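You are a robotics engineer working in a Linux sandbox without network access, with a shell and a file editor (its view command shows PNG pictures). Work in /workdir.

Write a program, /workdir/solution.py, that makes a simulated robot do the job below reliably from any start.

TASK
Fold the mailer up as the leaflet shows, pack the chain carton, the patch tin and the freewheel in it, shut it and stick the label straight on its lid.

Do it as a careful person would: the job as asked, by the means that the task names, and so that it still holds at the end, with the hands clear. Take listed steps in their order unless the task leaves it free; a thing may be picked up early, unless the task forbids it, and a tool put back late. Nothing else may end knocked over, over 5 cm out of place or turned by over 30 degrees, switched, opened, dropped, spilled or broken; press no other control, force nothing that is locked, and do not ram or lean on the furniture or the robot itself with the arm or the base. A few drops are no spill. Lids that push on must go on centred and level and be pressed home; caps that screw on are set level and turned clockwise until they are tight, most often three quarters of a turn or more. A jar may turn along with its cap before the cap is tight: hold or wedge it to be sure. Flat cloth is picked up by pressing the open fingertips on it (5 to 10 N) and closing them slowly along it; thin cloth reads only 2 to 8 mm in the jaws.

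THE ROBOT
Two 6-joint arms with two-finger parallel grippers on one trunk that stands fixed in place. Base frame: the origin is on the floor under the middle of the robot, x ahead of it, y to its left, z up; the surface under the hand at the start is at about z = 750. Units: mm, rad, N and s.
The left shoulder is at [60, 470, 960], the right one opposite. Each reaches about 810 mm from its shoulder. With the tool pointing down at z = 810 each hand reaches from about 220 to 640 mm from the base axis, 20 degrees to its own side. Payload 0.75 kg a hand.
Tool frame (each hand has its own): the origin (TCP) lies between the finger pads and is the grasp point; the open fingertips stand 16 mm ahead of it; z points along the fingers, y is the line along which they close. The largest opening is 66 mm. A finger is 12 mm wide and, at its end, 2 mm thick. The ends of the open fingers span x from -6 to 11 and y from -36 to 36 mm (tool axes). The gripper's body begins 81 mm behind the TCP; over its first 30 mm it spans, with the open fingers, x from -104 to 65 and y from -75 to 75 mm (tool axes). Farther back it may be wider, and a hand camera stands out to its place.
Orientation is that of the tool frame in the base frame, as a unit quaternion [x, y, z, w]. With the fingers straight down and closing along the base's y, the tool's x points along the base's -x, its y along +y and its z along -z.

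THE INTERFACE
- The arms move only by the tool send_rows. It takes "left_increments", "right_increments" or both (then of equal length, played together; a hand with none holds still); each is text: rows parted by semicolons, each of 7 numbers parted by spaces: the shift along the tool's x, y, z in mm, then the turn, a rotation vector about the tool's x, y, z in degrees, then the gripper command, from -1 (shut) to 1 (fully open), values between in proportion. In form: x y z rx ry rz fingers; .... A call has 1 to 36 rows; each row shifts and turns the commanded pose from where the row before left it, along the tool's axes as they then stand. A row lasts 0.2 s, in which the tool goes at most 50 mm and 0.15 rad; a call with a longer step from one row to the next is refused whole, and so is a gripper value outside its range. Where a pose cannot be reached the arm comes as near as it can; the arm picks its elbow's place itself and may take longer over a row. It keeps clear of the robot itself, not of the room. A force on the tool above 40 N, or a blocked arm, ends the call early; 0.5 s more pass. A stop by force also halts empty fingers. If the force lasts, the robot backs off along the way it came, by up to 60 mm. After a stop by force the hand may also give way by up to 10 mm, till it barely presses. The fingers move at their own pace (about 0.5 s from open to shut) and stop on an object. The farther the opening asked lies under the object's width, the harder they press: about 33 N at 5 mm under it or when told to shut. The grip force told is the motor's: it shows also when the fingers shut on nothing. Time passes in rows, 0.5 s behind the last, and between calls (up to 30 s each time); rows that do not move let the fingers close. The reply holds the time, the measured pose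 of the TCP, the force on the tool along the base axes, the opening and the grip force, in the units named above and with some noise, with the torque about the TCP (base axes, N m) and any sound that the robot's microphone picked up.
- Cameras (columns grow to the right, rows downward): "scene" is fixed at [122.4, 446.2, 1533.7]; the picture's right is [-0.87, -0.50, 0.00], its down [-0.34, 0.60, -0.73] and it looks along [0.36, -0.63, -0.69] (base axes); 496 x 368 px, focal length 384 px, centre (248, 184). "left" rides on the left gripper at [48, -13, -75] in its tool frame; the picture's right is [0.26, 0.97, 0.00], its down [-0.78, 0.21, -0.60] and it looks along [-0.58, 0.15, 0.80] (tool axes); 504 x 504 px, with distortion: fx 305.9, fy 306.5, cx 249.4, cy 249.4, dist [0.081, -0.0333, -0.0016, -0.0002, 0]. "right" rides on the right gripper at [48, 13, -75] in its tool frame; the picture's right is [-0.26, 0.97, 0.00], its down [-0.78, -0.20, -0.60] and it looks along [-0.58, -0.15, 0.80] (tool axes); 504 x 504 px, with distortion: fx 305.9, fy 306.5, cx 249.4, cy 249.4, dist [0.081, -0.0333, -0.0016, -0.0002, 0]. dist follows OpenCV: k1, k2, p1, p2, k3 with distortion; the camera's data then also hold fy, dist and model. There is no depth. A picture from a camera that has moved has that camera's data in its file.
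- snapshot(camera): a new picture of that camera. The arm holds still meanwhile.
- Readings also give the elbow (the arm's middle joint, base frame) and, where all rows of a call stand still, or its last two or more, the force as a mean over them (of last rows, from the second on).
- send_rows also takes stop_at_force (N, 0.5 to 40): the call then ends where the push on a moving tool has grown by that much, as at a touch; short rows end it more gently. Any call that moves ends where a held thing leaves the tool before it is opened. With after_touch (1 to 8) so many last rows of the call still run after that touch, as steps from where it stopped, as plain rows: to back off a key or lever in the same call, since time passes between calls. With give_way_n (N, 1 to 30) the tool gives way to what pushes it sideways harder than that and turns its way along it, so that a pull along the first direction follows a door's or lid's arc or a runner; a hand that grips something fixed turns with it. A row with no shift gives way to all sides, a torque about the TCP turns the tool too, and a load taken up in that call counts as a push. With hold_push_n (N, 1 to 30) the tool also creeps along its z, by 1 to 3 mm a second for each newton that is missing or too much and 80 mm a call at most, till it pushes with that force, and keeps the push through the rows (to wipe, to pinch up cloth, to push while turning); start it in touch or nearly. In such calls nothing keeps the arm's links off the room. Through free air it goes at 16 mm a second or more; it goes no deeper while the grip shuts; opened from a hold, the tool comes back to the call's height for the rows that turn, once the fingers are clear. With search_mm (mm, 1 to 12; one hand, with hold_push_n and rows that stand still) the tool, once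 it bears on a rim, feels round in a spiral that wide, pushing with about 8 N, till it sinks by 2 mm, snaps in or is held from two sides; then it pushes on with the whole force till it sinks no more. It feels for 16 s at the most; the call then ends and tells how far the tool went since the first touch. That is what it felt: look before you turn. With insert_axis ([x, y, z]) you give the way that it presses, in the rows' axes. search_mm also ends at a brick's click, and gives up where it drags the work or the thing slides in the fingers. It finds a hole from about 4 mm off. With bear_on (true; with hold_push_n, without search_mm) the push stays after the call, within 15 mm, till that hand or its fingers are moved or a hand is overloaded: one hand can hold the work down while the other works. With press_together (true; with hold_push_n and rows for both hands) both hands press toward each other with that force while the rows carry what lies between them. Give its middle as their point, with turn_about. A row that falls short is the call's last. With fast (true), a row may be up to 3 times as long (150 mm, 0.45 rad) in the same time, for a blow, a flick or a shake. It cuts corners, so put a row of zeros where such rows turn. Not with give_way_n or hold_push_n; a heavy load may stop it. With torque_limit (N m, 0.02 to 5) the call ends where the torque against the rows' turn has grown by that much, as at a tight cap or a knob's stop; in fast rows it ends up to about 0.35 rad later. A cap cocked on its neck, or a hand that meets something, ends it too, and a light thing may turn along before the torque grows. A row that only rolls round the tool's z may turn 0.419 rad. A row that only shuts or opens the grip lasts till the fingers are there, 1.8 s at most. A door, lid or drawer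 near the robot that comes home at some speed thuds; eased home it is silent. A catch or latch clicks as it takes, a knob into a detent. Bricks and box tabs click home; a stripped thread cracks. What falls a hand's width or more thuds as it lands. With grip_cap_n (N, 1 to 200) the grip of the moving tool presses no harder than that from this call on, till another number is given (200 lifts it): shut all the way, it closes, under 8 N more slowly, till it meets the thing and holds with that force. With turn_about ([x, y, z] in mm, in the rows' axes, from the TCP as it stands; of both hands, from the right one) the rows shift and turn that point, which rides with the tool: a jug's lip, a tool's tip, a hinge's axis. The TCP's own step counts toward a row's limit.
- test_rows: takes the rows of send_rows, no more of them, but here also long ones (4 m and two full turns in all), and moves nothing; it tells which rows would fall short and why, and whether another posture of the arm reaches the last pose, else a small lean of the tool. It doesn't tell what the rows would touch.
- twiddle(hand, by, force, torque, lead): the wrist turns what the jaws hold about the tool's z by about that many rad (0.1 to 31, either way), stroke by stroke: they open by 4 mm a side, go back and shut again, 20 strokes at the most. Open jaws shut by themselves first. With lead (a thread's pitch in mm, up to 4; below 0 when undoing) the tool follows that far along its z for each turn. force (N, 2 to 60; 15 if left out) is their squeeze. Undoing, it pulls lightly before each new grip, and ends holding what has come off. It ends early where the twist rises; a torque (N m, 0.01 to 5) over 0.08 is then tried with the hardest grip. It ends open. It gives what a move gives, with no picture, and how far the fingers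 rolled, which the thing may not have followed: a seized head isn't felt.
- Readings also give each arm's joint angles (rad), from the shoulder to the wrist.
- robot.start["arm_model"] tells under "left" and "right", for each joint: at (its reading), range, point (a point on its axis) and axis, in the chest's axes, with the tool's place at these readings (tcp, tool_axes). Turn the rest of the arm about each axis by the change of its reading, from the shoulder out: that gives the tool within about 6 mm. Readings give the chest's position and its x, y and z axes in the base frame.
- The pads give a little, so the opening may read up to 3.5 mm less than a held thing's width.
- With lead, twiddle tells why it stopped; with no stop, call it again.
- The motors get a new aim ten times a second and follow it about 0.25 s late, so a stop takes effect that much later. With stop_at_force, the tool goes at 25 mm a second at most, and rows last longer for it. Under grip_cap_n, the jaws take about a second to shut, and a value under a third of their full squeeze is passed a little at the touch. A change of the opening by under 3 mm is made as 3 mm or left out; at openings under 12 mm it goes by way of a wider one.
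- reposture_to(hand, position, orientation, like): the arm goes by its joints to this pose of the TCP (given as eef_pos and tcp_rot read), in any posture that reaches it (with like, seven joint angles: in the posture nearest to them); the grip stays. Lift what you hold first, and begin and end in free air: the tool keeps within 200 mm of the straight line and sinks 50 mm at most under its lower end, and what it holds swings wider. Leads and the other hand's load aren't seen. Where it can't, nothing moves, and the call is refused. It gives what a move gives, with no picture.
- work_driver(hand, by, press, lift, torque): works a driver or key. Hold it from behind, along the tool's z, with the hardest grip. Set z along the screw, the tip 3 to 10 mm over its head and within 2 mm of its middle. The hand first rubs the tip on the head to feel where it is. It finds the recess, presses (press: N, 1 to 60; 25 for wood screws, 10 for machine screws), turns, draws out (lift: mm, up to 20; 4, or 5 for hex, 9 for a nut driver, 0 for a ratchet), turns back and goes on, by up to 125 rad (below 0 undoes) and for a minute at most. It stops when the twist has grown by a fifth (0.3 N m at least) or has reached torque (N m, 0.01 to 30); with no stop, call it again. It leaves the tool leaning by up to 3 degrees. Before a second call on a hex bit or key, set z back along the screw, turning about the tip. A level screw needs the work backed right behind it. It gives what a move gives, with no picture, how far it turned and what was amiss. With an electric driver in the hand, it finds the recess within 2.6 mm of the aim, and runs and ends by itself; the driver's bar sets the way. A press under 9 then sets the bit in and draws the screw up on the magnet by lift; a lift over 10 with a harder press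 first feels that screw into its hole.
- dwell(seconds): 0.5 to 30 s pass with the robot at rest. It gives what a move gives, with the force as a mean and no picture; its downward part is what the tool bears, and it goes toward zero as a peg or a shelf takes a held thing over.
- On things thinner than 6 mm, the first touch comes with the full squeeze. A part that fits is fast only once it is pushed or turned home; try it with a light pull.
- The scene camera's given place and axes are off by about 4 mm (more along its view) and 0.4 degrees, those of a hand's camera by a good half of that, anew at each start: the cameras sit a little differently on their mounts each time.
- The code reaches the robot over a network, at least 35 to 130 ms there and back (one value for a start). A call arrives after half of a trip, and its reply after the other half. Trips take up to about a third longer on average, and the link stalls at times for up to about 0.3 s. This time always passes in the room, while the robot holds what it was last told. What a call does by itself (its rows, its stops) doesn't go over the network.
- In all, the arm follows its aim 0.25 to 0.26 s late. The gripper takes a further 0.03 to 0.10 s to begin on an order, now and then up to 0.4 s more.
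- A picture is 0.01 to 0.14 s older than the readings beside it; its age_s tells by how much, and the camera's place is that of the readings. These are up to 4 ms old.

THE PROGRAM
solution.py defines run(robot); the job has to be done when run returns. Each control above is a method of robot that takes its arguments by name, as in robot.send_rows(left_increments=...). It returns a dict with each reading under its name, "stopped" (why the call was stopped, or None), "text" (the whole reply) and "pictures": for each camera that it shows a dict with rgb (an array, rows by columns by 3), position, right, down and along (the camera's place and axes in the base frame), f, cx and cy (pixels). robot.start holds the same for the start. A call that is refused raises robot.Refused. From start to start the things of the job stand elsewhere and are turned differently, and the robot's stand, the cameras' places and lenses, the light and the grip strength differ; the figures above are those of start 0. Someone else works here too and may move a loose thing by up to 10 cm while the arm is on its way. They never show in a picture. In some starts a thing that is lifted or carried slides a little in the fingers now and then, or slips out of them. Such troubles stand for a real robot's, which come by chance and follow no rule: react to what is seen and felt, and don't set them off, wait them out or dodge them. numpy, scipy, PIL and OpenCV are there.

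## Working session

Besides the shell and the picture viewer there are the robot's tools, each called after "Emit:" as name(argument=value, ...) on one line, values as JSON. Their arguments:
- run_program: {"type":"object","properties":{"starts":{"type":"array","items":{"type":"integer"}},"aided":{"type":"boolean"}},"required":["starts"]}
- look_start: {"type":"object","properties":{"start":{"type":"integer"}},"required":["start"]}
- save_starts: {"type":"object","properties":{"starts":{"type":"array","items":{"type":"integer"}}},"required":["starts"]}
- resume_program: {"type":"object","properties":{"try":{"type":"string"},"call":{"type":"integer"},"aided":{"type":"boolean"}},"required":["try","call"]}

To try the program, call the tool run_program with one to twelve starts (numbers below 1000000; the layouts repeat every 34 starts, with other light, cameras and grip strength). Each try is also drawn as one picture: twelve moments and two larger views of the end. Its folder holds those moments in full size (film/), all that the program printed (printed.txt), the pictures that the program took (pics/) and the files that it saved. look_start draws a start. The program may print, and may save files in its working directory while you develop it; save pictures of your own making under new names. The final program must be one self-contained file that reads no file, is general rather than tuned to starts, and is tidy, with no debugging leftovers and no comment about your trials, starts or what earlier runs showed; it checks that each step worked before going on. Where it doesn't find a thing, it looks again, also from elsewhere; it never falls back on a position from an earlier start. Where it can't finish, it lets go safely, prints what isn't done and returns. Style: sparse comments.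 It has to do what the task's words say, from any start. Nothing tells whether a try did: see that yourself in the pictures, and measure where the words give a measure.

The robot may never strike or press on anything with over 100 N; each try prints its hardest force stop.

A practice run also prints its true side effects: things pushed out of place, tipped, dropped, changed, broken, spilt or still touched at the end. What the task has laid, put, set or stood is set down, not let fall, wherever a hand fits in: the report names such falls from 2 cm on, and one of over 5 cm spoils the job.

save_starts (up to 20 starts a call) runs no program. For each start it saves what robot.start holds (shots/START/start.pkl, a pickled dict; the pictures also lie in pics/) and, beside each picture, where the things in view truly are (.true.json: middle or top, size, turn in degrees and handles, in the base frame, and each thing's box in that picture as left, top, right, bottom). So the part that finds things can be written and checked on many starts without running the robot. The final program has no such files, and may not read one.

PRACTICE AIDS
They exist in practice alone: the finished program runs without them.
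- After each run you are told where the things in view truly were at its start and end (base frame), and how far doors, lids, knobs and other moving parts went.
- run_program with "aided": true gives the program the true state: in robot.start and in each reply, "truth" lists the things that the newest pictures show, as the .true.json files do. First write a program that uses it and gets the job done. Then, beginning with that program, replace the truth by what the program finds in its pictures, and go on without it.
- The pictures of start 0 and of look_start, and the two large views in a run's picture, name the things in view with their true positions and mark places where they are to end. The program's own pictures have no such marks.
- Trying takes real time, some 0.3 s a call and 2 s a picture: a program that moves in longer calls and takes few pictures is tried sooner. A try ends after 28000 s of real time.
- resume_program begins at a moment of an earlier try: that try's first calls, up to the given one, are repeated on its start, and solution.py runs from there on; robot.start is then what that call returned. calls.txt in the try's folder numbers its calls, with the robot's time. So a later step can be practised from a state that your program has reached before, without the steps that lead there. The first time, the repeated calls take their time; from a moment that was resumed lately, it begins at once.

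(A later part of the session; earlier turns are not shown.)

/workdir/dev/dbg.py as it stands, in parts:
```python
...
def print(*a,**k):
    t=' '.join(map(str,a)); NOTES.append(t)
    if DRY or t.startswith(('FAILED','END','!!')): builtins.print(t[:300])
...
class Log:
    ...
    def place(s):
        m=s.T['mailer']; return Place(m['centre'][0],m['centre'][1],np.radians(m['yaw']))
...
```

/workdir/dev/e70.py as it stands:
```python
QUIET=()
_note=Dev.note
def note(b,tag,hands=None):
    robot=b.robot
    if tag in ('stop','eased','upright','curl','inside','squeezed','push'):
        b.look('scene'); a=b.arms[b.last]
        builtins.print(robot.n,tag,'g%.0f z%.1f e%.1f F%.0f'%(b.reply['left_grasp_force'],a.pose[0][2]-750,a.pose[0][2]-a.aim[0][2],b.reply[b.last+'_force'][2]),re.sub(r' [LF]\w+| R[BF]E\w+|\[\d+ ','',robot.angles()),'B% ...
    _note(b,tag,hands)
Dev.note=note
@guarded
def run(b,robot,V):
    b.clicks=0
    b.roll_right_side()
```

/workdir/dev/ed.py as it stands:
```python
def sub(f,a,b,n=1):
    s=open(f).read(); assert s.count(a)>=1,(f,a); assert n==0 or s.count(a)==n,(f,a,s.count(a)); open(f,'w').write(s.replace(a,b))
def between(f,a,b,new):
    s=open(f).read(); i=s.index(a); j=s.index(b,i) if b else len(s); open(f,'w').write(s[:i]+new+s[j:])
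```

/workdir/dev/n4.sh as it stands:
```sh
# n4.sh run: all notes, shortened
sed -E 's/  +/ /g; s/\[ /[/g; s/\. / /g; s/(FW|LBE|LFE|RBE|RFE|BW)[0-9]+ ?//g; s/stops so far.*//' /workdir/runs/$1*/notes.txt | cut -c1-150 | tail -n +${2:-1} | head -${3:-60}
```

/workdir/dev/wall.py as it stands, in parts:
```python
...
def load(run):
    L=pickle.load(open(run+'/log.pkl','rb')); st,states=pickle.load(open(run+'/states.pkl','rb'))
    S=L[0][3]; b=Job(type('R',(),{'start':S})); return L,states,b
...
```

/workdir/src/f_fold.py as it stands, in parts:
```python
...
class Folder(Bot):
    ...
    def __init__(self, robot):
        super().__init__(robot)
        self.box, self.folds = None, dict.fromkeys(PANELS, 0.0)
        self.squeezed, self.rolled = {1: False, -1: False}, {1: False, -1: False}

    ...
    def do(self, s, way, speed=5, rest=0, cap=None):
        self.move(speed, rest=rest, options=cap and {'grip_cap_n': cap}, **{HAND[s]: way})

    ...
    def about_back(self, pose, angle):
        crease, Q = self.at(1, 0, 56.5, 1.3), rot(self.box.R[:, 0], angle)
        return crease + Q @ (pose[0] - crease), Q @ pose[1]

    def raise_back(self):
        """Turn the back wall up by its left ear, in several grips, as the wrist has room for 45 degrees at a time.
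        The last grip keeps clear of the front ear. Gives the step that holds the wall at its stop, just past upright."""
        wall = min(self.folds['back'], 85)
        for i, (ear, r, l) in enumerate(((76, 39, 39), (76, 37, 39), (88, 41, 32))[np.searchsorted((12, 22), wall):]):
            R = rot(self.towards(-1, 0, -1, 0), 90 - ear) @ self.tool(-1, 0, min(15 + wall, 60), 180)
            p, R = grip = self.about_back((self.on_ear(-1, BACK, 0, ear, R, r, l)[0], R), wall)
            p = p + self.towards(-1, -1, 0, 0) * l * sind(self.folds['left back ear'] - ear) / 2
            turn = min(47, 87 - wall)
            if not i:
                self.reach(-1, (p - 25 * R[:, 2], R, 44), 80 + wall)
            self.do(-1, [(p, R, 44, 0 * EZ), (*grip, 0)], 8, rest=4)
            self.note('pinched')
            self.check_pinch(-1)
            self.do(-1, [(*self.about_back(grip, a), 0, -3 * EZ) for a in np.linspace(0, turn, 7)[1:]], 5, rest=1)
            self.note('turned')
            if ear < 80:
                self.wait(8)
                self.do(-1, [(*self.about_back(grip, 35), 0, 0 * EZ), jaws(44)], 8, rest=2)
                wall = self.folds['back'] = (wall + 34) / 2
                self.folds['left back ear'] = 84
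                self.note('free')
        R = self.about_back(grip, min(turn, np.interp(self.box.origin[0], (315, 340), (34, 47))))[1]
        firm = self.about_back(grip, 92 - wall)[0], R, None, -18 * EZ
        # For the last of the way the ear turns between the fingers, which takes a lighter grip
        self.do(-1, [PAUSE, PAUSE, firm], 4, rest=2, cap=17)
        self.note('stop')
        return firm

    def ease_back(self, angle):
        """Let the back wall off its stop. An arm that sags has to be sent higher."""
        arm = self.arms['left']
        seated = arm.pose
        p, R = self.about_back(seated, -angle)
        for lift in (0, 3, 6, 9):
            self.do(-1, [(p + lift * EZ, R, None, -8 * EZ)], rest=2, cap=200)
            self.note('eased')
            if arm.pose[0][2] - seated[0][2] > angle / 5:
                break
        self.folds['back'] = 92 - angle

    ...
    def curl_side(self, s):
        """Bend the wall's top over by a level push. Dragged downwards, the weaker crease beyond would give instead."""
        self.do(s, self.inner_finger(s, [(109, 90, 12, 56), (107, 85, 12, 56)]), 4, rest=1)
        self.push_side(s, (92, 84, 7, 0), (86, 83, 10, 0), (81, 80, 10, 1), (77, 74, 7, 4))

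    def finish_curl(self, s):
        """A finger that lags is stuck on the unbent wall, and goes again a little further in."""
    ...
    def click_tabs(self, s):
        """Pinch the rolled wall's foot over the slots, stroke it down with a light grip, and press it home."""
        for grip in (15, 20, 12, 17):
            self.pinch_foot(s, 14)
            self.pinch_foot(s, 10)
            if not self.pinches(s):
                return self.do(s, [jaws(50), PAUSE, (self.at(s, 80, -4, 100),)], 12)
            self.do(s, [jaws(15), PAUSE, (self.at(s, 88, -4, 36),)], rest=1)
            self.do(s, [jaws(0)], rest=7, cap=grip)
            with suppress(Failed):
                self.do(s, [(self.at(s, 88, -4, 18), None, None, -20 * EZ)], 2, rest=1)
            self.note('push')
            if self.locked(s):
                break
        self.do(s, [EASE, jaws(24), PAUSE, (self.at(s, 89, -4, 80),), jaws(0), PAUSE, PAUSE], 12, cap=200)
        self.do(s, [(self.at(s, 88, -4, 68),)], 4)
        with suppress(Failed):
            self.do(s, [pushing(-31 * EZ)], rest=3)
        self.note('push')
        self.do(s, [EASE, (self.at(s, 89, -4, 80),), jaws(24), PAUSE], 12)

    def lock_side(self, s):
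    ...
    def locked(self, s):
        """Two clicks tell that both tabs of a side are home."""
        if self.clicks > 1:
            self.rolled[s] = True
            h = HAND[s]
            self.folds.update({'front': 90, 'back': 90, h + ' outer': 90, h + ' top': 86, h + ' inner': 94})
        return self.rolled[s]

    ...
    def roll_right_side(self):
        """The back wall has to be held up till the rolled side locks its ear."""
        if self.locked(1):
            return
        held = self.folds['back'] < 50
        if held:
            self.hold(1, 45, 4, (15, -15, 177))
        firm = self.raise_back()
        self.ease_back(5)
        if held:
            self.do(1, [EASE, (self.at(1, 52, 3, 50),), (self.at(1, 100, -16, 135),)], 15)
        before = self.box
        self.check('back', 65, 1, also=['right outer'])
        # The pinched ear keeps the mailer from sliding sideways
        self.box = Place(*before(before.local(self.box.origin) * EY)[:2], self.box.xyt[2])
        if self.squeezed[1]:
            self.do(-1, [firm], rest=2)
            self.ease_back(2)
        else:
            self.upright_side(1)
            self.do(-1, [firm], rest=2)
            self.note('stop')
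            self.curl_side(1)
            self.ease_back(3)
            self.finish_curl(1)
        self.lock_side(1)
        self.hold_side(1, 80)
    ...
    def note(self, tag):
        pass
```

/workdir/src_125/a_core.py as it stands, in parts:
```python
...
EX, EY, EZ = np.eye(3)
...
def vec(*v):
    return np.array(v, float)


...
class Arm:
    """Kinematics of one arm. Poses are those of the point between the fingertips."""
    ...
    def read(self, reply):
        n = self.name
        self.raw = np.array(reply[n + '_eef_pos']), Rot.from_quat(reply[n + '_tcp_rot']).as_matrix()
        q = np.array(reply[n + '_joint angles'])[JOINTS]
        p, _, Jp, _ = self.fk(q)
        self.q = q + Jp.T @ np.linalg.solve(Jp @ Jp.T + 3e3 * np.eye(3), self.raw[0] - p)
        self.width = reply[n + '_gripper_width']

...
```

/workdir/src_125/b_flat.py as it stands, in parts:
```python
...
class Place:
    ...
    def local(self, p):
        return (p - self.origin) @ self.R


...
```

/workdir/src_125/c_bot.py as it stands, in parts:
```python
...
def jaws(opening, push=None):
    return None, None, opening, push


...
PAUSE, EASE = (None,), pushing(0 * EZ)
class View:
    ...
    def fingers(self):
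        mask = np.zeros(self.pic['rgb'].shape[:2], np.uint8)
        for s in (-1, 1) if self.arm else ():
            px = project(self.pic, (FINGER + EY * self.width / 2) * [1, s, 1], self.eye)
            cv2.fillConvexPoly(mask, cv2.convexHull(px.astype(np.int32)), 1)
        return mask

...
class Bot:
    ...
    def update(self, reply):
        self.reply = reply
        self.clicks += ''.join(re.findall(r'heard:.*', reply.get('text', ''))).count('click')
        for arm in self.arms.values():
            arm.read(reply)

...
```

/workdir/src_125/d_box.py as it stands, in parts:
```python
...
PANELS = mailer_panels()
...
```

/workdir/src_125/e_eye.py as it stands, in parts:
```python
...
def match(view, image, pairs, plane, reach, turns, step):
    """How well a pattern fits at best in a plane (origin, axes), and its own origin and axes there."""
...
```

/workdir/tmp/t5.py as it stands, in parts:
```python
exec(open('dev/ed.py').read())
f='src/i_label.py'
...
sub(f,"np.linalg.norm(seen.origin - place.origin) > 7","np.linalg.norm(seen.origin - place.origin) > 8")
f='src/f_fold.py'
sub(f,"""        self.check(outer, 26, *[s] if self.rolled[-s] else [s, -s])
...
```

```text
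truly, at the start (base frame, mm): mailer middle [329.0, -145.0, 751.0], turned -118.0 degrees; chain carton middle [473.0, 114.0, 759.0], turned -71.0 degrees; mailer inside top [332.0, -147.0, 753.0], turned -118.0 degrees; patch tin middle [609.0, 244.0, 758.0], turned 51.0 degrees; freewheel middle [275.0, 234.0, 758.0], turned -99.0 degrees; label middle [536.0, -489.0, 825.0], turned -115.0 degrees; mailer left inner wall middle [420.0, 27.0, 751.0], turned to 0.0 degrees (shut 90.0, open 0.0); mailer left wall top middle [404.0, -3.0, 751.0], turned to 0.0 degrees (shut 90.0, open 0.0); mailer left front ear middle [306.0, -3.0, 751.0], turned to -0.0 degrees (shut 90.0, open 0.0); mailer left outer wall middle [387.0, -34.0, 751.0], turned to -0.0 degrees (shut 90.0, open 0.0); mailer left back ear middle [459.0, -83.0, 751.0], turned to 0.0 degrees (shut 90.0, open 0.0); mailer front wall middle [251.0, -104.0, 751.0], turned to 0.0 degrees (shut 90.0, open 0.0); mailer right outer wall middle [271.0, -255.0, 751.0], turned to -0.0 degrees (shut 90.0, open 0.0); mailer right front ear middle [199.0, -206.0, 751.0], turned to -0.0 degrees (shut 90.0, open 0.0); mailer back wall middle [407.0, -186.0, 751.0], turned to -0.0 degrees (shut 90.0, open 0.0); mailer right wall top middle [254.0, -286.0, 751.0], turned to 0.0 degrees (shut 90.0, open 0.0)
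truly, at the end (base frame, mm): label middle [385.0, -43.0, 814.0], turned -89.0 degrees; mailer right wall top middle [381.0, -116.0, 815.0], turned to 84.3 degrees (shut 90.0, open 0.0); mailer right outer wall middle [381.0, -119.0, 783.0], turned to 89.6 degrees (shut 90.0, open 0.0); mailer right inner wall middle [381.0, -112.0, 784.0], turned to 95.1 degrees (shut 90.0, open 0.0); mailer right lid wing middle [382.0, -108.0, 789.0], turned to 89.0 degrees (shut 90.0, open 0.0); mailer left wall top middle [381.0, 65.0, 815.0], turned to 85.9 degrees (shut 90.0, open 0.0); mailer left outer wall middle [381.0, 68.0, 783.0], turned to 89.6 degrees (shut 90.0, open 0.0); mailer left inner wall middle [381.0, 61.0, 784.0], turned to 93.4 degrees (shut 90.0, open 0.0); mailer left lid wing middle [382.0, 55.0, 789.0], turned to 94.3 degrees (shut 90.0, open 0.0); mailer lid middle [381.0, -25.0, 812.0], turned to 91.5 degrees (shut 90.0, open 0.0); mailer front wall middle [324.0, -25.0, 783.0], turned to 89.4 degrees (shut 90.0, open 0.0); mailer tuck flap middle [327.0, -25.0, 782.0], turned to 88.1 degrees (shut 90.0, open 0.0); mailer back wall middle [437.0, -25.0, 783.0], turned to 90.9 degrees (shut 90.0, open 0.0); label feeder middle [573.0, -507.0, 787.0], turned -115.0 degrees; mailer leaflet middle [767.0, -174.0, 883.0], turned -87.0 degrees
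truly, parts that move: mailer left inner wall turns from 90 (shut) to 0 (open) degrees: 0 at the start, 0 to 110.7 on the way, 93.4 at the end; mailer left wall top turns from 90 (shut) to 0 (open) degrees: 0 at the start, -0.1 to 98.2 on the way, 85.9 at the end; mailer left front ear turns from 90 (shut) to 0 (open) degrees: -0 at the start, -48.3 to 151 on the way, 89.5 at the end; mailer left outer wall turns from 90 (shut) to 0 (open) degrees: -0 at the start, -0.1 to 90.5 on the way, 89.6 at the end; mailer left back ear turns from 90 (shut) to 0 (open) degrees: 0 at the start, 0 to 172 on the way, 89.6 at the end; mailer front wall turns from 90 (shut) to 0 (open) degrees: 0 at the start, 0 to 151.6 on the way, 89.4 at the end; mailer right outer wall turns from 90 (shut) to 0 (open) degrees: -0 at the start, -0 to 91 on the way, 89.6 at the end; mailer right front ear turns from 90 (shut) to 0 (open) degrees: -0 at the start, -46.9 to 152.8 on the way, 89.5 at the end
END 511 1347.8 [352 -32 751 y-88 t0] BW91 FW89 LIW93 LLW94 LOW90 LWT86 L92 RIW95 RLW89 ROW90 RWT84 TF88

start 278: the program ran to its end; ended at 1456 s after 561 calls; force stops 0; side effects: none; picture: runs/132_start278/film.png
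truly, at the start (base frame, mm): mailer middle [386.0, -155.0, 751.0], turned -93.0 degrees; chain carton middle [546.0, 124.0, 759.0], turned -148.0 degrees; mailer inside top [390.0, -155.0, 753.0], turned -93.0 degrees; patch tin middle [636.0, 250.0, 758.0], turned 63.0 degrees; freewheel middle [388.0, 163.0, 758.0], turned -174.0 degrees; label middle [401.0, -515.0, 825.0], turned -99.0 degrees; mailer right back ear middle [466.0, -274.0, 751.0], turned to 0.0 degrees (shut 90.0, open 0.0); mailer right outer wall middle [379.0, -280.0, 751.0], turned to -0.0 degrees (shut 90.0, open 0.0); mailer right wall top middle [377.0, -315.0, 751.0], turned to 0.0 degrees (shut 90.0, open 0.0); mailer right inner wall middle [376.0, -349.0, 751.0], turned to 0.0 degrees (shut 90.0, open 0.0); mailer back wall middle [474.0, -159.0, 751.0], turned to -0.0 degrees (shut 90.0, open 0.0); mailer right lid wing middle [555.0, -269.0, 751.0], turned to 0.0 degrees (shut 90.0, open 0.0); mailer right front ear middle [293.0, -265.0, 751.0], turned to -0.0 degrees (shut 90.0, open 0.0); mailer left inner wall middle [396.0, 39.0, 751.0], turned to 0.0 degrees (shut 90.0, open 0.0); mailer lid middle [560.0, -164.0, 751.0], turned to -0.0 degrees (shut 90.0, open 0.0); mailer left wall top middle [394.0, 5.0, 751.0], turned to 0.0 degrees (shut 90.0, open 0.0)
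truly, at the end (base frame, mm): label middle [387.0, -44.0, 814.0], turned -91.0 degrees; mailer right wall top middle [381.0, -115.0, 815.0], turned to 85.1 degrees (shut 90.0, open 0.0); mailer right outer wall middle [381.0, -118.0, 783.0], turned to 89.6 degrees (shut 90.0, open 0.0); mailer right lid wing middle [383.0, -107.0, 789.0], turned to 89.0 degrees (shut 90.0, open 0.0); mailer right inner wall middle [381.0, -111.0, 784.0], turned to 94.2 degrees (shut 90.0, open 0.0); mailer left wall top middle [383.0, 66.0, 815.0], turned to 80.7 degrees (shut 90.0, open 0.0); mailer left outer wall middle [383.0, 69.0, 783.0], turned to 89.6 degrees (shut 90.0, open 0.0); mailer left inner wall middle [383.0, 62.0, 785.0], turned to 98.5 degrees (shut 90.0, open 0.0); mailer lid middle [383.0, -25.0, 812.0], turned to 91.5 degrees (shut 90.0, open 0.0); mailer front wall middle [325.0, -24.0, 783.0], turned to 89.4 degrees (shut 90.0, open 0.0); mailer tuck flap middle [328.0, -24.0, 782.0], turned to 88.1 degrees (shut 90.0, open 0.0); mailer back wall middle [438.0, -25.0, 783.0], turned to 90.9 degrees (shut 90.0, open 0.0); label feeder middle [443.0, -522.0, 787.0], turned -99.0 degrees
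truly, parts that move: mailer right back ear turns from 90 (shut) to 0 (open) degrees: 0 at the start, -0.1 to 172 on the way, 89.5 at the end; mailer right outer wall turns from 90 (shut) to 0 (open) degrees: -0 at the start, -0.1 to 91 on the way, 89.6 at the end; mailer right wall top turns from 90 (shut) to 0 (open) degrees: 0 at the start, -1 to 98.1 on the way, 85.1 at the end; mailer right inner wall turns from 90 (shut) to 0 (open) degrees: 0 at the start, -0.1 to 108.4 on the way, 94.2 at the end; mailer back wall turns from 90 (shut) to 0 (open) degrees: -0 at the start, -0.1 to 91.2 on the way, 90.9 at the end; mailer right lid wing turns from 90 (shut) to 0 (open) degrees: 0 at the start, -4.3 to 106.8 on the way, 89 at the end; mailer right front ear turns from 90 (shut) to 0 (open) degrees: -0 at the start, -57.9 to 152.1 on the way, 89.5 at the end; mailer left inner wall turns from 90 (shut) to 0 (open) degrees: 0 at the start, 0 to 110.4 on the way, 98.5 at the end
!! 350 pack ('patch tin',): the patch tin is out of reach
END 561 1456.4 [381 -24 751 y-90 t0] BW91 FW89 LIW98 LOW90 LWT81 L92 RIW94 RLW89 ROW90 RWT85 TF88

start 256: the program ran to its end; ended at 1363 s after 516 calls; force stops 0; side effects: none; picture: runs/132_start256/film.png
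truly, at the start (base frame, mm): mailer middle [361.0, -159.0, 751.0], turned -96.0 degrees; chain carton middle [495.0, 85.0, 759.0], turned -65.0 degrees; mailer inside top [365.0, -160.0, 753.0], turned -96.0 degrees; patch tin middle [388.0, 229.0, 758.0], turned 87.0 degrees; freewheel middle [301.0, 275.0, 758.0], turned 52.0 degrees; label middle [474.0, -525.0, 825.0], turned -80.0 degrees; mailer back wall middle [449.0, -169.0, 751.0], turned to -0.0 degrees (shut 90.0, open 0.0); mailer right outer wall middle [347.0, -284.0, 751.0], turned to -0.0 degrees (shut 90.0, open 0.0); mailer left inner wall middle [382.0, 34.0, 751.0], turned to 0.0 degrees (shut 90.0, open 0.0); mailer right back ear middle [434.0, -283.0, 751.0], turned to 0.0 degrees (shut 90.0, open 0.0); mailer front wall middle [274.0, -150.0, 751.0], turned to 0.0 degrees (shut 90.0, open 0.0); mailer left wall top middle [378.0, 0.0, 751.0], turned to 0.0 degrees (shut 90.0, open 0.0); mailer right wall top middle [343.0, -318.0, 751.0], turned to 0.0 degrees (shut 90.0, open 0.0); mailer left outer wall middle [375.0, -35.0, 751.0], turned to -0.0 degrees (shut 90.0, open 0.0); mailer left front ear middle [287.0, -35.0, 751.0], turned to -0.0 degrees (shut 90.0, open 0.0); mailer right inner wall middle [340.0, -352.0, 751.0], turned to 0.0 degrees (shut 90.0, open 0.0)
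truly, at the end (base frame, mm): label middle [395.0, -49.0, 814.0], turned -84.0 degrees; mailer right wall top middle [397.0, -117.0, 815.0], turned to 82.3 degrees (shut 90.0, open 0.0); mailer right outer wall middle [397.0, -121.0, 783.0], turned to 89.6 degrees (shut 90.0, open 0.0); mailer right inner wall middle [397.0, -114.0, 784.0], turned to 97.0 degrees (shut 90.0, open 0.0); mailer right lid wing middle [397.0, -110.0, 789.0], turned to 89.1 degrees (shut 90.0, open 0.0); mailer left wall top middle [377.0, 62.0, 814.0], turned to 93.5 degrees (shut 90.0, open 0.0); mailer left outer wall middle [377.0, 65.0, 783.0], turned to 89.6 degrees (shut 90.0, open 0.0); mailer left inner wall middle [378.0, 58.0, 783.0], turned to 85.8 degrees (shut 90.0, open 0.0); mailer left lid wing middle [380.0, 52.0, 789.0], turned to 95.7 degrees (shut 90.0, open 0.0); mailer lid middle [388.0, -28.0, 812.0], turned to 91.5 degrees (shut 90.0, open 0.0); mailer front wall middle [331.0, -34.0, 783.0], turned to 89.4 degrees (shut 90.0, open 0.0); mailer tuck flap middle [334.0, -34.0, 782.0], turned to 88.1 degrees (shut 90.0, open 0.0); mailer back wall middle [443.0, -22.0, 783.0], turned to 90.9 degrees (shut 90.0, open 0.0); label feeder middle [516.0, -518.0, 787.0], turned -80.0 degrees; mailer leaflet middle [751.0, -228.0, 883.0], turned -92.0 degrees
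truly, parts that move: mailer back wall turns from 90 (shut) to 0 (open) degrees: -0 at the start, -0.1 to 91.2 on the way, 90.9 at the end; mailer right outer wall turns from 90 (shut) to 0 (open) degrees: -0 at the start, -0.1 to 91 on the way, 89.6 at the end; mailer left inner wall turns from 90 (shut) to 0 (open) degrees: 0 at the start, 0 to 111.7 on the way, 85.8 at the end; mailer right back ear turns from 90 (shut) to 0 (open) degrees: 0 at the start, -0.1 to 172 on the way, 89.5 at the end; mailer front wall turns from 90 (shut) to 0 (open) degrees: 0 at the start, 0 to 156.4 on the way, 89.4 at the end; mailer left wall top turns from 90 (shut) to 0 (open) degrees: 0 at the start, -0.1 to 94 on the way, 93.5 at the end; mailer right wall top turns from 90 (shut) to 0 (open) degrees: 0 at the start, -0.1 to 97.6 on the way, 82.3 at the end; mailer left outer wall turns from 90 (shut) to 0 (open) degrees: -0 at the start, -0 to 90.7 on the way, 89.6 at the end
END 516 1362.8 [362 -32 751 y-92 t0] BW91 FW89 LIW86 LLW96 LOW90 LWT94 L92 RIW97 RLW89 ROW90 RWT82 TF88

start 262: the program ran to its end; ended at 1314 s after 502 calls; force stops 0; side effects: none; picture: runs/132_start262/film.png
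truly, at the start (base frame, mm): mailer middle [338.0, -70.0, 751.0], turned -101.0 degrees; chain carton middle [484.0, 123.0, 759.0], turned 102.0 degrees; mailer inside top [341.0, -71.0, 753.0], turned -101.0 degrees; patch tin middle [610.0, 98.0, 758.0], turned -39.0 degrees; freewheel middle [274.0, 225.0, 758.0], turned 48.0 degrees; label middle [397.0, -486.0, 825.0], turned -76.0 degrees; mailer left inner wall middle [375.0, 121.0, 751.0], turned to 0.0 degrees (shut 90.0, open 0.0); mailer left wall top middle [369.0, 87.0, 751.0], turned to 0.0 degrees (shut 90.0, open 0.0); mailer left outer wall middle [362.0, 53.0, 751.0], turned to -0.0 degrees (shut 90.0, open 0.0); mailer right back ear middle [400.0, -199.0, 751.0], turned to 0.0 degrees (shut 90.0, open 0.0); mailer right outer wall middle [313.0, -192.0, 751.0], turned to -0.0 degrees (shut 90.0, open 0.0); mailer left back ear middle [445.0, 26.0, 751.0], turned to 0.0 degrees (shut 90.0, open 0.0); mailer left front ear middle [275.0, 60.0, 751.0], turned to -0.0 degrees (shut 90.0, open 0.0); mailer back wall middle [424.0, -87.0, 751.0], turned to -0.0 degrees (shut 90.0, open 0.0); mailer right wall top middle [306.0, -227.0, 751.0], turned to 0.0 degrees (shut 90.0, open 0.0); mailer right lid wing middle [489.0, -207.0, 751.0], turned to 0.0 degrees (shut 90.0, open 0.0)
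truly, at the end (base frame, mm): label middle [389.0, -40.0, 814.0], turned -84.0 degrees; mailer right wall top middle [394.0, -111.0, 815.0], turned to 89.1 degrees (shut 90.0, open 0.0); mailer right outer wall middle [395.0, -114.0, 783.0], turned to 89.6 degrees (shut 90.0, open 0.0); mailer right lid wing middle [395.0, -103.0, 789.0], turned to 89.0 degrees (shut 90.0, open 0.0); mailer right inner wall middle [394.0, -107.0, 784.0], turned to 90.3 degrees (shut 90.0, open 0.0); mailer left wall top middle [374.0, 69.0, 815.0], turned to 81.4 degrees (shut 90.0, open 0.0); mailer left outer wall middle [374.0, 72.0, 783.0], turned to 89.6 degrees (shut 90.0, open 0.0); mailer left inner wall middle [375.0, 65.0, 785.0], turned to 97.9 degrees (shut 90.0, open 0.0); mailer lid middle [385.0, -21.0, 812.0], turned to 91.5 degrees (shut 90.0, open 0.0); label feeder middle [437.0, -476.0, 787.0], turned -75.0 degrees; mailer front wall middle [328.0, -27.0, 783.0], turned to 89.4 degrees (shut 90.0, open 0.0); mailer tuck flap middle [331.0, -27.0, 782.0], turned to 88.1 degrees (shut 90.0, open 0.0); mailer back wall middle [440.0, -15.0, 783.0], turned to 90.9 degrees (shut 90.0, open 0.0)
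truly, parts that move: mailer left inner wall turns from 90 (shut) to 0 (open) degrees: 0 at the start, 0 to 107.9 on the way, 97.9 at the end; mailer left wall top turns from 90 (shut) to 0 (open) degrees: 0 at the start, -0.1 to 99.8 on the way, 81.4 at the end; mailer left outer wall turns from 90 (shut) to 0 (open) degrees: -0 at the start, -0.2 to 90.4 on the way, 89.6 at the end; mailer right back ear turns from 90 (shut) to 0 (open) degrees: 0 at the start, -0.1 to 172 on the way, 89.5 at the end; mailer right outer wall turns from 90 (shut) to 0 (open) degrees: -0 at the start, -0 to 91 on the way, 89.6 at the end; mailer left back ear turns from 90 (shut) to 0 (open) degrees: 0 at the start, 0 to 172 on the way, 89.5 at the end; mailer left front ear turns from 90 (shut) to 0 (open) degrees: -0 at the start, -58.1 to 152.2 on the way, 89.5 at the end; mailer back wall turns from 90 (shut) to 0 (open) degrees: -0 at the start, -0 to 91.2 on the way, 90.9 at the end
END 502 1314.2 [384 -19 751 y-83 t0] BW91 FW89 LIW98 LOW90 LWT81 L92 RIW90 RLW89 ROW90 RWT89 TF88
```

```bash
cd /workdir; cp -r src src_132; python dev/roll.py '132_*'; awk '$1>=225 && $1<=410 || /^!!/' runs/132_start269/notes.txt | sed -E 's/ L[BF]E-?[0-9]+//g; s/stops so far.*//; s/ +/ /g' | cut -c1-170 | head -90
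```

```text
132_256 stop B86 z40 e2| eased B82 dz2 F89| U81 c37/35,4 c82/33,3 i88/38,4 s77/94,6 | pushes 2 topz 68 || L -/40,3 -/96,2 p2 z67
132_257 stop B83 z44 e6| eased B80 dz2 F89| U83 c27/42,4 c75/38,2 i96/37,0 s69/109,0 | pushes 2 topz 68 || L -/18,4 -/95,4 p2 z68
132_262 stop B87 z38 e0| eased B85 dz1 F89| U83 c36/30,3 c88/26,1 i90/31,4 s73/99,3 | pushes 2 topz 67 || L 45/11,4 77/94,5 p2 z65
132_264 stop B85 z39 e1| eased B81 dz2 F88| U80 c46/20,2 c92/19,3 i90/31,6 s70/108,0 | pushes 2 topz 68 || L 36/37,3 74/97,4 p2 z67
132_265 stop B81 z43 e5| eased B78 dz1 F91| U81 c31/38,3 c87/33,1 i98/36,0 s83/84,4 | pushes 2 topz 67 || L 51/19,2 83/84,3 p2 z66
132_266 stop B85 z37 e-1| eased B84 dz0 F89| U82 c35/29,5 c94/24,0 i99/28,4 s76/95,6 | pushes 2 topz 68 || L 47/18,4 77/93,5 p2 z67
132_267 stop B86 z39 e1| eased B82 dz2 F88| U85 c41/24,3 c92/20,2 i94/25,4 s74/98,5 | pushes 2 topz 68 || L 36/35,4 76/95,0 p2 z67
132_268 stop B90 z40 e2| eased B86 dz2 F88| U90 c56/12,2 c97/9,3 i94/22,6 s80/99,0 | pushes 2 topz 67 || L 52/11,4 69/109,0 p2 z67
132_269 stop B83 z40 e2| eased B78 dz2 F89| U85 c50/24,1 c72/37,4 i73/60,2 s67/108,-1 | pushes 5 topz 71 || L  p0 z0
132_270 stop B85 z42 e4| eased B82 dz2 F89| U82 c40/35,2 c90/30,-0 i98/35,0 s73/100,3 | pushes 2 topz 68 || L -/30,5 -/97,6 p2 z66
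132_271 stop B88 z40 e2| eased B84 dz2 F89| U90 c48/12,4 c97/10,3 i94/22,6 s71/104,0 | pushes 2 topz 68 || L 49/30,2 69/108,0 p2 z61
132_278 stop B81 z44 e6| eased B77 dz1 F90| U82 c44/30,1 c90/26,1 i97/31,1 s75/97,2 | pushes 2 topz 68 || L 46/15,6 78/92,7 p2 z65
227 pinched l [-98. 97.6 37. ] e[0.3 3.4 2.6] F[11 12 0] w2 [329 -26 751 y-88 t0] FW89 RBE102 RFE89 RIW11 ROW48 
228 turned l [-98.2 59.6 54.5] e[0.1 1.6 3. ] F[11 8 -2] w2 [329 -26 751 y-88 t0] FW89 RBE102 RFE89 ROW48 
230 free l [-98. 67.5 52. ] e[ 0.3 -0.9 1.9] F[-8 -6 2] w44 [328 -25 751 y-87 t0] BW17 FW89 RBE102 RFE89 ROW48 
231 pinched l [-99. 79.4 48.9] e[-0.6 -0.1 5.3] F[-6 -7 0] w2 [328 -26 752 y-88 t0] BW17 FW89 RBE102 RFE89 ROW48 
232 turned l [-98.6 39.8 50.5] e[-0.1 -1.4 3.5] F[1 1 5] w2 [328 -26 751 y-88 t0] BW63 FW89 RBE102 RFE89 ROW48 
234 free l [-97. 49.3 49.4] e[ 1.4 -1.8 0.3] F[-8 -6 2] w44 [328 -26 751 y-88 t0] BW26 FW89 RBE102 RFE89 ROW48 
235 pinched l [-90.1 77.5 44.4] e[ 0.9 -1. 1.5] F[-11 -11 2] w2 [328 -26 751 y-88 t0] BW25 FW89 RBE102 RFE89 ROW48 
236 turned l [-91.1 39.1 46.5] e[-0.1 -1.8 0.7] F[2 2 0] w2 [328 -26 751 y-88 t0] BW71 FW89 RBE102 RFE89 ROW48 
237 stop l [-91.7 29. 39.7] e[-0.8 2. 1.6] F[3 5 3] w2 [328 -26 751 y-88 t0] BW83 FW89 RBE102 RFE89 ROW48 
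238 eased l [-92.8 30.9 42. ] e[-1. -1.6 0.1] F[ 1 -1 -3] w2 [327 -25 751 y-87 t0] BW78 FW89 RBE102 RFE89 ROW48 
245 == t708 v2 s0.26 err [-0.5 -1. -0. ] RI-6 | [327 -26 753 y-87 t1] BW76 FW89 RIW11 
247 upright r [128.2 -0.7 83.7] e[ 1.7 0.8 -1.5] F[ 6 -5 2] w56 [328 -26 753 y-87 t2] RBE102 RFE89 RIW15 ROW85 RWT4 
248 stop l [-92.7 28.4 39.9] e[-2. -1.4 1.8] F[ 3 0 20] w2 [324 -23 752 y-87 t0] RFE89 RIW14 ROW85 RWT4 
250 curl r [99.3 -1.5 69.6] e[-5.1 -0.1 1.4] F[ 9 -5 6] w56 [322 -22 751 y-89 t0] RBE102 RFE107 RIW24 ROW91 RWT50 
251 eased l [-94.7 27.8 40.3] e[-1.9 -1.7 -0.1] F[-2 -2 -2] w2 [322 -21 751 y-88 t0] RBE102 RFE100 RIW23 ROW91 RWT51 
252 curl r [91.3 0.1 57.4] e[-5.1 1.5 4.1] F[ 8 -4 11] w56 [322 -21 752 y-88 t0] RBE100 RFE100 RIW37 ROW91 RWT72 
253 inside r [92.6 -0. 49.5] e[-3. 1.5 2.3] F[ 6 -4 6] w56 [322 -21 752 y-88 t0] RBE95 RFE92 RIW60 ROW90 RWT73 
255 curl r [88.5 0.5 38.2] e[-1.4 2.2 1. ] F[ 5 -3 4] w53 [322 -22 752 y-88 t1] RBE89 RFE91 RIW72 ROW88 RWT72 
257 squeezed r [86.8 -1.5 18.2] e[-0.2 2.5 -0.8] F[-10 6 -5] w14 [321 -25 754 y-88 t0] RBE90 RFE90 RIW108 ROW90 RWT67 
258 low r [87.6 -0.9 12.7] e[-0.4 3.1 -1.3] F[-6 4 1] w8 [323 -23 753 y-88 t1] RBE90 RFE90 RIW114 ROW90 RWT66 
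259 low r [89.4 -2.2 8. ] e[ 1.4 1.8 -2. ] F[ 0 -1 4] w8 [324 -25 753 y-87 t1] RBE90 RFE90 RIW117 ROW90 RWT63 
262 push r [88.6 -2.6 24.7] e[0.6 1.4 6.7] F[ 2 -3 30] w8 [329 -23 753 y-86 t1] RBE90 RFE90 RIW118 ROW90 RWT62 
263 low r [90.8 -2.2 12.2] e[ 2.7 1.8 -1.8] F[-1 -1 6] w9 [332 -25 753 y-84 t1] RBE90 RFE90 RIW119 ROW90 RWT60 
264 low r [91.3 -2.2 10.2] e[3.3 1.9 0.2] F[ 0 -2 10] w9 [333 -25 753 y-83 t1] RBE90 RFE90 RIW120 ROW90 RWT60 
267 push r [91.3 -4.4 19.8] e[ 3.3 -0.4 1.8] F[ 2 -2 28] w9 [332 -25 754 y-84 t2] RBE90 RFE90 RIW118 ROW90 RWT62 
268 low r [92. -3.9 10.4] e[ 4. 0.1 -3.6] F[ 3 -3 6] w9 [335 -25 754 y-83 t1] RBE90 RFE90 RIW120 ROW90 RWT60 
269 low r [92.3 -1.8 9.5] e[ 4.3 2.2 -0.5] F[ 2 -3 8] w9 [337 -25 754 y-82 t1] RBE90 RFE90 RIW120 ROW90 RWT60 
272 push r [92.7 -5.4 15.7] e[ 4.6 -1.3 -2.3] F[-1 -2 26] w9 [335 -26 754 y-83 t2] RBE90 RFE90 RIW117 ROW90 RWT62 
273 low r [93.5 -2.9 14.4] e[5.5 1.1 0.4] F[ 2 -1 9] w10 [340 -25 754 y-81 t1] RBE90 RFE90 RIW120 ROW90 RWT60 
274 low r [93.9 -0.6 10.4] e[5.9 3.5 0.4] F[ 3 -1 13] w10 [341 -26 754 y-80 t1] RBE90 RFE90 RIW120 ROW90 RWT60 
277 push r [93.5 -7.4 13.5] e[ 5.5 -3.4 -4.5] F[-1 0 22] w10 [336 -26 754 y-82 t2] RBE90 RFE90 RIW118 ROW90 RWT62 
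280 push r [88.4 0.7 71.3] e[0.4 4.7 3.3] F[-4 6 26] w0 [334 -29 754 y-82 t2] RBE94 RFE89 RIW78 ROW52 RWT39 
283 regained r [72.2 5.4 62.2] e[-3.2 4.2 18.1] F[ 17 -12 22] w43 [338 -15 755 y-85 t2] RBE156 RFE91 RIW97 ROW86 RWT11 
285 curl r [79.5 6.9 60.3] e[-10.4 8.6 23.1] F[-4 2 15] w56 [335 -20 754 y-84 t2] RBE157 RFE91 RIW81 ROW85 RWT28 
!! 286 roll_right_side (): stopped in row 4 (right hand): the force on the tool passed its limit at 40 N (the readings are from after the stop); the commanded pose is now
297 == t858 v4 s0.15 err [-8.5 -5.1 0.8] RB-11 RO+38 RT+40 RI+36 | [314 -24 786 y-75 t37] RBE102 RFE91 RIW71 ROW51 RWT32 
305 == t907 v2 s0.14 err [-3.5 -3.6 -0.8] F+8 RT+40 RI+36 | [304 -29 751 y-75 t0] BW37 FW82 RIW71 RWT32 
321 == t954 v2 s0.15 err [-2.7 3.2 -0.2] RF+13 RB-11 RO+9 RT+40 RI+39 | [320 -46 752 y-84 t0] RBE102 RFE76 RIW69 ROW39 RWT31 
321 centred r [216.2 6.3 160.3] e[ 0.7 -0.9 2.3] F[ 0 -2 3] w66 [320 -46 752 y-84 t0] RBE102 RFE76 RIW69 ROW39 RWT31 
341 == t1001 v4 s0.15 err [-2.7 5.2 -0.9] RF+13 RB-11 RO+9 RT+40 RI+38 | [328 -48 752 y-86 t0] RBE102 RFE76 RIW70 ROW40 RWT32 
341 centred r [213.8 10.1 157.6] e[-0.6 0.5 -0.4] F[ 1 -6 0] w66 [328 -48 752 y-86 t0] RBE102 RFE76 RIW70 ROW40 RWT32 
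345 pinched l [-88.6 68.5 48.9] e[ 2.4 -1.1 2.5] F[-9 -7 1] w2 [329 -47 751 y-86 t0] BW38 FW82 RBE102 RFE76 RIW80 ROW38 RWT36 
346 turned l [-89.4 28.1 41.7] e[ 1.6 -4.3 0.1] F[ 4 -1 8] w2 [327 -46 751 y-85 t0] BW84 FW82 RBE102 RFE76 RIW80 ROW38 
347 stop l [-91. 23.8 38.1] e[-0. -2.6 0.7] F[3 3 5] w2 [327 -46 751 y-85 t0] BW89 FW82 RBE102 RFE76 ROW38 
348 eased l [-91.1 26.3 40.4] e[-0.1 -0.8 -0.4] F[ 1 1 -3] w2 [327 -46 751 y-85 t0] BW84 FW82 RBE102 RFE76 RIW80 ROW38 
355 == t1041 v2 s0.15 err [-1.7 3.2 0.8] F+8 | [329 -45 753 y-84 t1] BW82 FW82 
357 eased l [-96.3 27.6 38.4] e[-4. -1.1 -0.3] F[3 0 1] w2 [333 -41 752 y-81 t0] BW87 FW82 
359 regained r [73.3 1.6 55.4] e[-2. 0.4 11.3] F[ 14 -13 17] w61 [335 -26 752 y-84 t0] RBE102 RFE91 RIW109 ROW68 RWT6 
361 curl r [83.8 4.7 54.2] e[-6. 6.4 17. ] F[-5 4 9] w60 [334 -34 751 y-81 t0] RBE102 RFE85 RIW112 ROW65 RWT4 
!! 362 roll_right_side (): stopped in row 4 (right hand): the force on the tool passed its limit at 40 N (the readings are from after the stop); the commanded pose is now
373 == t1087 v4 s0.13 err [-10.2 -4.7 0.8] F+6 RB-11 RO-16 RT+55 RI+36 | [320 -36 787 y-71 t39] FW85 RBE102 RFE91 RIW71 ROW51 RWT17 
381 == t1136 v2 s0.20 err [ 1.3 -1.7 0.1] F+6 RT+55 RI+36 | [308 -43 752 y-70 t0] BW39 FW85 RIW71 RWT17 
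!! 385 roll_right_side (): a hand is stopped short of its aim
396 == t1178 v4 s0.21 err [-0.7 -0.7 -0.4] RB-11 RO-5 RT+55 RI+36 | [301 -35 752 y-69 t0] RBE101 RFE91 RIW71 ROW50 RWT17 
403 survey {'patch': (521, 203, 18), 'freew': (603, 283, 0), 'chain': (490, 293, 0)}
!! 407 roll_right_side (): a hand is stopped short of its aim
```

```bash
cd /workdir && cat > dev/bw.py <<'E'
import pickle,numpy as np,glob,re,sys
for d in sorted(glob.glob('/workdir/runs/'+sys.argv[1])):
    L={n:r for n,name,k,r in pickle.load(open(d+'/log.pkl','rb'))}
    def bw(n):
        T={t['name']:t for t in L[n].get('truth',[])}
        if 'mailer back wall' in T: return '%.0f'%T['mailer back wall']['now']
        m=T.get('mailer')
        if not m: return '-'
        y=np.radians(m['yaw']); R=np.array([[np.cos(y),-np.sin(y),0],[np.sin(y),np.cos(y),0],[0,0,1]])
        for nm in ('mailer lid','mailer right lid wing','mailer left lid wing'):
            if nm in T:
                p=(np.array(T[nm]['centre'])-m['centre'])@R; return '%.0f'%np.degrees(np.arctan2(p[2],p[1]-56.5))
        return '-'
    o=d[-3:]; on=0
    for l in open(d+'/notes.txt'):
        m=re.match(r'(\d+) (stop|eased|upright|curl|inside|squeezed|low|push) ([lr]) \[([^\]]*)\] e\[([^\]]*)\] F\[([^\]]*)\]',l)
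        if not m: continue
        if m.group(2)=='stop' and not on: on=1; o+=' g%.0f x%s'%(L[int(m.group(1))+1]['left_grasp_force'],re.search(r'w\d+ \[(\d+)',l).group(1))
        if on:
            o+=' %s%s'%(m.group(2)[:2],bw(int(m.group(1))))
            if m.group(3)=='l': o+='(z%.0f,F%s)'%(float(m.group(4).split()[2]),m.group(6).split()[2])
            if m.group(2)=='push': break
    print(o)
E
python dev/bw.py '132_*'
```

```text
256 g31 x359 st86(z40,F6) ea82(z42,F-3) up82 st87(z40,F23) cu89 ea86(z40,F1) cu86 in86 cu86 sq85 lo86 lo85 pu85
257 g28 x347 st83(z44,F8) ea80(z46,F-5) up79 st91(z38,F22) cu89 ea88(z39,F0) cu88 in88 cu87 sq87 lo87 lo87 pu86
262 g33 x347 st87(z38,F6) ea85(z39,F-2) up84 st91(z35,F21) cu89 ea88(z36,F1) cu88 in88 cu88 sq88 lo86 lo86 pu87
264 g32 x350 st85(z39,F5) ea81(z41,F-3) up80 st88(z37,F19) cu91 ea89(z37,F-2) cu88 in88 cu88 sq87 lo86 lo86 pu86
265 g20 x353 st81(z43,F7) ea78(z44,F-3) up77 st91(z35,F18) cu89 ea88(z37,F-2) cu88 in87 cu88 sq87 lo86 lo86 pu85
266 g21 x349 st85(z37,F8) ea84(z37,F-2) ea83(z38,F-6) ea82(z38,F-6) ea81(z38,F-8) up80 st91(z32,F20) cu89 ea90(z32,F12) ea90(z32,F-1) ea89(z32,F-4) ea90(z32,F-6) cu90 in90 cu90 sq88 lo87 lo87 pu87
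267 g33 x329 st86(z39,F7) ea82(z41,F-2) up81 st91(z36,F19) cu88 ea89(z36,F14) cu89 in89 cu89 sq90 lo90 lo90 pu90
268 g33 x365 st90(z40,F6) ea86(z42,F-4) up85 st91(z38,F22) cu88 ea88(z40,F1) cu88 in88 cu87 sq87 lo87 lo86 pu87
269 g33 x328 st83(z40,F3) ea78(z42,F-3) up77 st83(z40,F20) cu83 ea81(z40,F-2) cu81 in81 cu80 sq81 lo81 lo81 pu82
270 g23 x353 st85(z42,F6) ea82(z43,F-4) up82 st91(z36,F20) cu90 ea88(z39,F-1) cu88 in87 cu87 sq87 lo86 lo87 pu87
271 g33 x352 st88(z40,F6) ea84(z42,F-1) up83 st91(z37,F21) cu88 ea87(z38,F0) cu87 in87 cu87 sq88 lo86 lo86 pu86
278 g23 x348 st81(z44,F5) ea77(z46,F-5) up77 st91(z36,F19) cu89 ea89(z37,F0) cu89 in89 cu89 sq87 lo87 lo87 pu86
```

```bash
cd /workdir && python - <<'E'
exec(open('dev/ed.py').read())
f='src/f_fold.py'
sub(f,'''        The last grip keeps clear of the front ear. Gives the step that holds the wall at its stop, just past upright."""''','''        The last grip keeps clear of the front ear."""''')
between(f,"        firm = self.about_back(grip, 92 - wall)","    def ease_back",'''        self.back_stop = self.about_back(grip, 92 - wall)[0], R
        self.press_back()

    def press_back(self):
        """Press the back wall on to its stop, just past upright. A light grip lets the ear turn between the fingers."""
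        self.do(-1, [PAUSE, PAUSE, (*self.back_stop, None, -20 * EZ)], 4, rest=3, cap=16)
        self.do(-1, [PAUSE], cap=200)
        self.note('stop')

''')
sub(f,"rest=2, cap=200)\n            self.note('eased')","rest=2)\n            self.note('eased')")
sub(f,"        firm = self.raise_back()\n","        self.raise_back()\n")
sub(f,"            self.do(-1, [firm], rest=2)\n            self.note('stop')\n","            self.press_back()\n")
sub(f,"            self.do(-1, [firm], rest=2)\n","            self.press_back()\n")
sub(f,"        self.box, self.folds = None, dict.fromkeys(PANELS, 0.0)\n","        self.box, self.folds, self.back_stop = None, dict.fromkeys(PANELS, 0.0), None\n")
sub(f,'''            if self.locked(s):
                break
        self.do(s, [EASE, jaws(24)''','''            if self.locked(s):
                break
            if s == 1:
                # The ear of a back wall that has sunk stands in the way
                self.do(s, [EASE, jaws(20)], rest=1)
                self.press_back()
                self.ease_back(2)
        self.do(s, [EASE, jaws(24)''')
E
python - <<'E'
s=open('/workdir/dev/e70.py').read()
i=s.index('@guarded')
open('/workdir/dev/e71.py','w').write(s[:i].replace("'B%.1f'%robot.T['mailer back wall']['now']","bw(robot)")+'''
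def bw(robot):
    T=robot.T; m=robot.place()
    for nm in ('mailer lid','mailer right lid wing','mailer left lid wing'):
        if nm in robot.fresh:
            p=m.local(vec(*T[nm]['centre'])); return 'B%.0f'%np.degrees(np.arctan2(p[2]-1.3,p[1]-56.5))
    return ''
@guarded
def run(b,robot,V):
    b.clicks=0; b.back_stop=STOP
    if MODE==0:
        b.press_back(); b.curl_side(1); b.ease_back(3); b.finish_curl(1); b.lock_side(1)
    else:
        b.do(1, [EASE, jaws(20)], rest=1); b.press_back(); b.ease_back(2); b.click_tabs(1)
''')
import pickle,sys,numpy as np
st,S=pickle.load(open('/workdir/runs/132_start269/states.pkl','rb'))
exec(open('/workdir/src/a_core.py').read())
a=Arm.__new__(Arm); vars(a).update(S[248]['arms']['left'])
p,R=a.aim
open('/workdir/dev/e71.py','a').write('STOP=np.array(%r),np.array(%r)\nMODE=0\n'%(p.tolist(),R.tolist()))
E
python dev/mk.py dev/e71.py 132_start269 247
```

```text
132_start269 247
```

Emit:
resume_program(try="132_start269", call=247, aided=true)

```text
start 269: the program ran to its end; ended at 777 s after 29 calls; force stops 0; side effects: spares box left back ear is still touched; picture: runs/133_start269/film.png
truly, at the start (base frame, mm): mailer middle [253.0, -145.0, 751.0], turned -99.0 degrees; chain carton middle [482.0, 60.0, 759.0], turned 132.0 degrees; mailer inside top [257.0, -145.0, 753.0], turned -99.0 degrees; patch tin middle [522.0, 202.0, 758.0], turned -163.0 degrees; freewheel middle [278.0, 139.0, 758.0], turned 103.0 degrees; label middle [443.0, -397.0, 825.0], turned -94.0 degrees; mailer left inner wall middle [284.0, 47.0, 751.0], turned to 0.0 degrees (shut 90.0, open 0.0); mailer left wall top middle [279.0, 13.0, 751.0], turned to 0.0 degrees (shut 90.0, open 0.0); mailer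 left back ear middle [357.0, -45.0, 751.0], turned to 0.0 degrees (shut 90.0, open 0.0); mailer left outer wall middle [273.0, -21.0, 751.0], turned to -0.0 degrees (shut 90.0, open 0.0); mailer left lid wing middle [442.0, -69.0, 751.0], turned to 0.0 degrees (shut 90.0, open 0.0); mailer left front ear middle [186.0, -17.0, 751.0], turned to -0.0 degrees (shut 90.0, open 0.0); mailer back wall middle [340.0, -159.0, 751.0], turned to -0.0 degrees (shut 90.0, open 0.0); mailer right back ear middle [320.0, -272.0, 751.0], turned to 0.0 degrees (shut 90.0, open 0.0); mailer lid middle [425.0, -173.0, 751.0], turned to -0.0 degrees (shut 90.0, open 0.0); mailer right lid wing middle [409.0, -277.0, 751.0], turned to 0.0 degrees (shut 90.0, open 0.0)
truly, at the end (base frame, mm): mailer middle [324.0, -23.0, 751.0], turned -88.0 degrees; chain carton middle [491.0, 293.0, 759.0], turned 180.0 degrees; mailer inside top [328.0, -23.0, 753.0], turned -88.0 degrees; patch tin middle [522.0, 202.0, 758.0], turned -163.0 degrees; freewheel middle [605.0, 282.0, 758.0], turned 144.0 degrees; label middle [443.0, -397.0, 825.0], turned -94.0 degrees; mailer left back ear middle [352.0, 69.0, 782.0], turned to 89.3 degrees (shut 90.0, open 0.0); mailer right wall top middle [328.0, -113.0, 815.0], turned to 82.0 degrees (shut 90.0, open 0.0); mailer left front ear middle [288.0, 66.0, 782.0], turned to 89.3 degrees (shut 90.0, open 0.0); mailer left outer wall middle [319.0, 102.0, 752.0], turned to 0.4 degrees (shut 90.0, open 0.0); mailer right inner wall middle [328.0, -109.0, 784.0], turned to 97.3 degrees (shut 90.0, open 0.0); mailer right outer wall middle [328.0, -116.0, 783.0], turned to 89.6 degrees (shut 90.0, open 0.0); mailer right lid wing middle [387.0, -126.0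, 870.0], turned to -1.4 degrees (shut 90.0, open 0.0); mailer left wall top middle [318.0, 137.0, 752.0], turned to -0.1 degrees (shut 90.0, open 0.0); mailer left lid wing middle [378.0, 85.0, 870.0], turned to 0.3 degrees (shut 90.0, open 0.0); mailer back wall middle [381.0, -21.0, 783.0], turned to 89.6 degrees (shut 90.0, open 0.0)
truly, parts that move: mailer left inner wall turns from 90 (shut) to 0 (open) degrees: 0 at the start, 0 to 0.1 on the way, -0 at the end; mailer left wall top turns from 90 (shut) to 0 (open) degrees: 0 at the start, -0.1 to 0 on the way, -0.1 at the end; mailer left back ear turns from 90 (shut) to 0 (open) degrees: 0 at the start, 0 to 172 on the way, 89.3 at the end; mailer left outer wall turns from 90 (shut) to 0 (open) degrees: -0 at the start, -0 to 0.9 on the way, 0.4 at the end; mailer left lid wing turns from 90 (shut) to 0 (open) degrees: 0 at the start, 0 to 0.3 on the way, 0.3 at the end; mailer left front ear turns from 90 (shut) to 0 (open) degrees: -0 at the start, -65.8 to 150.5 on the way, 89.3 at the end; mailer back wall turns from 90 (shut) to 0 (open) degrees: -0 at the start, -0.1 to 91.9 on the way, 89.6 at the end; mailer right back ear turns from 90 (shut) to 0 (open) degrees: 0 at the start, -0.2 to 172 on the way, 89.5 at the end
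250 stop g33 z33.2 e-4.9 F17 -23 752 y-87 t0] BW92 RIW15 RLW-3 ROW84 RWT4 B91 0
253 curl g33 z69.4 e1.2 F8 -22 751 y-88 t0] BW92 RIW27 RLW-4 ROW91 RWT46 B89 0
255 eased g33 z34.3 e-0.6 F8 -21 751 y-88 t0] BW90 RIW24 ROW91 RWT51 B89 0
257 curl g33 z53.2 e-0.0 F5 -21 751 y-88 t0] BW90 RIW23 ROW91 RWT94 B89 0
259 inside g32 z48.0 e0.8 F6 -21 751 y-88 t0] BW90 RIW30 ROW90 RWT99 B89 0
262 curl g33 z38.8 e1.6 F3 -21 751 y-88 t0] BW90 RIW42 ROW90 RWT99 B89 0
265 squeezed g33 z21.7 e0.0 F0 -23 751 y-88 t0] BW90 RIW104 ROW90 RWT71 B90 0
271 push g33 z28.4 e10.4 F31 -22 751 y-88 t0] BW90 RIW100 ROW90 RWT80 B90 2
275 push g33 z67.9 e-0.1 F26 -23 752 y-88 t0] BW90 RIW97 ROW90 RWT82 B89 2
END 276 777.0 [324 -23 751 y-88 t0] BW90 LBE89 RBE90 RIW97 ROW90 RWT82
```

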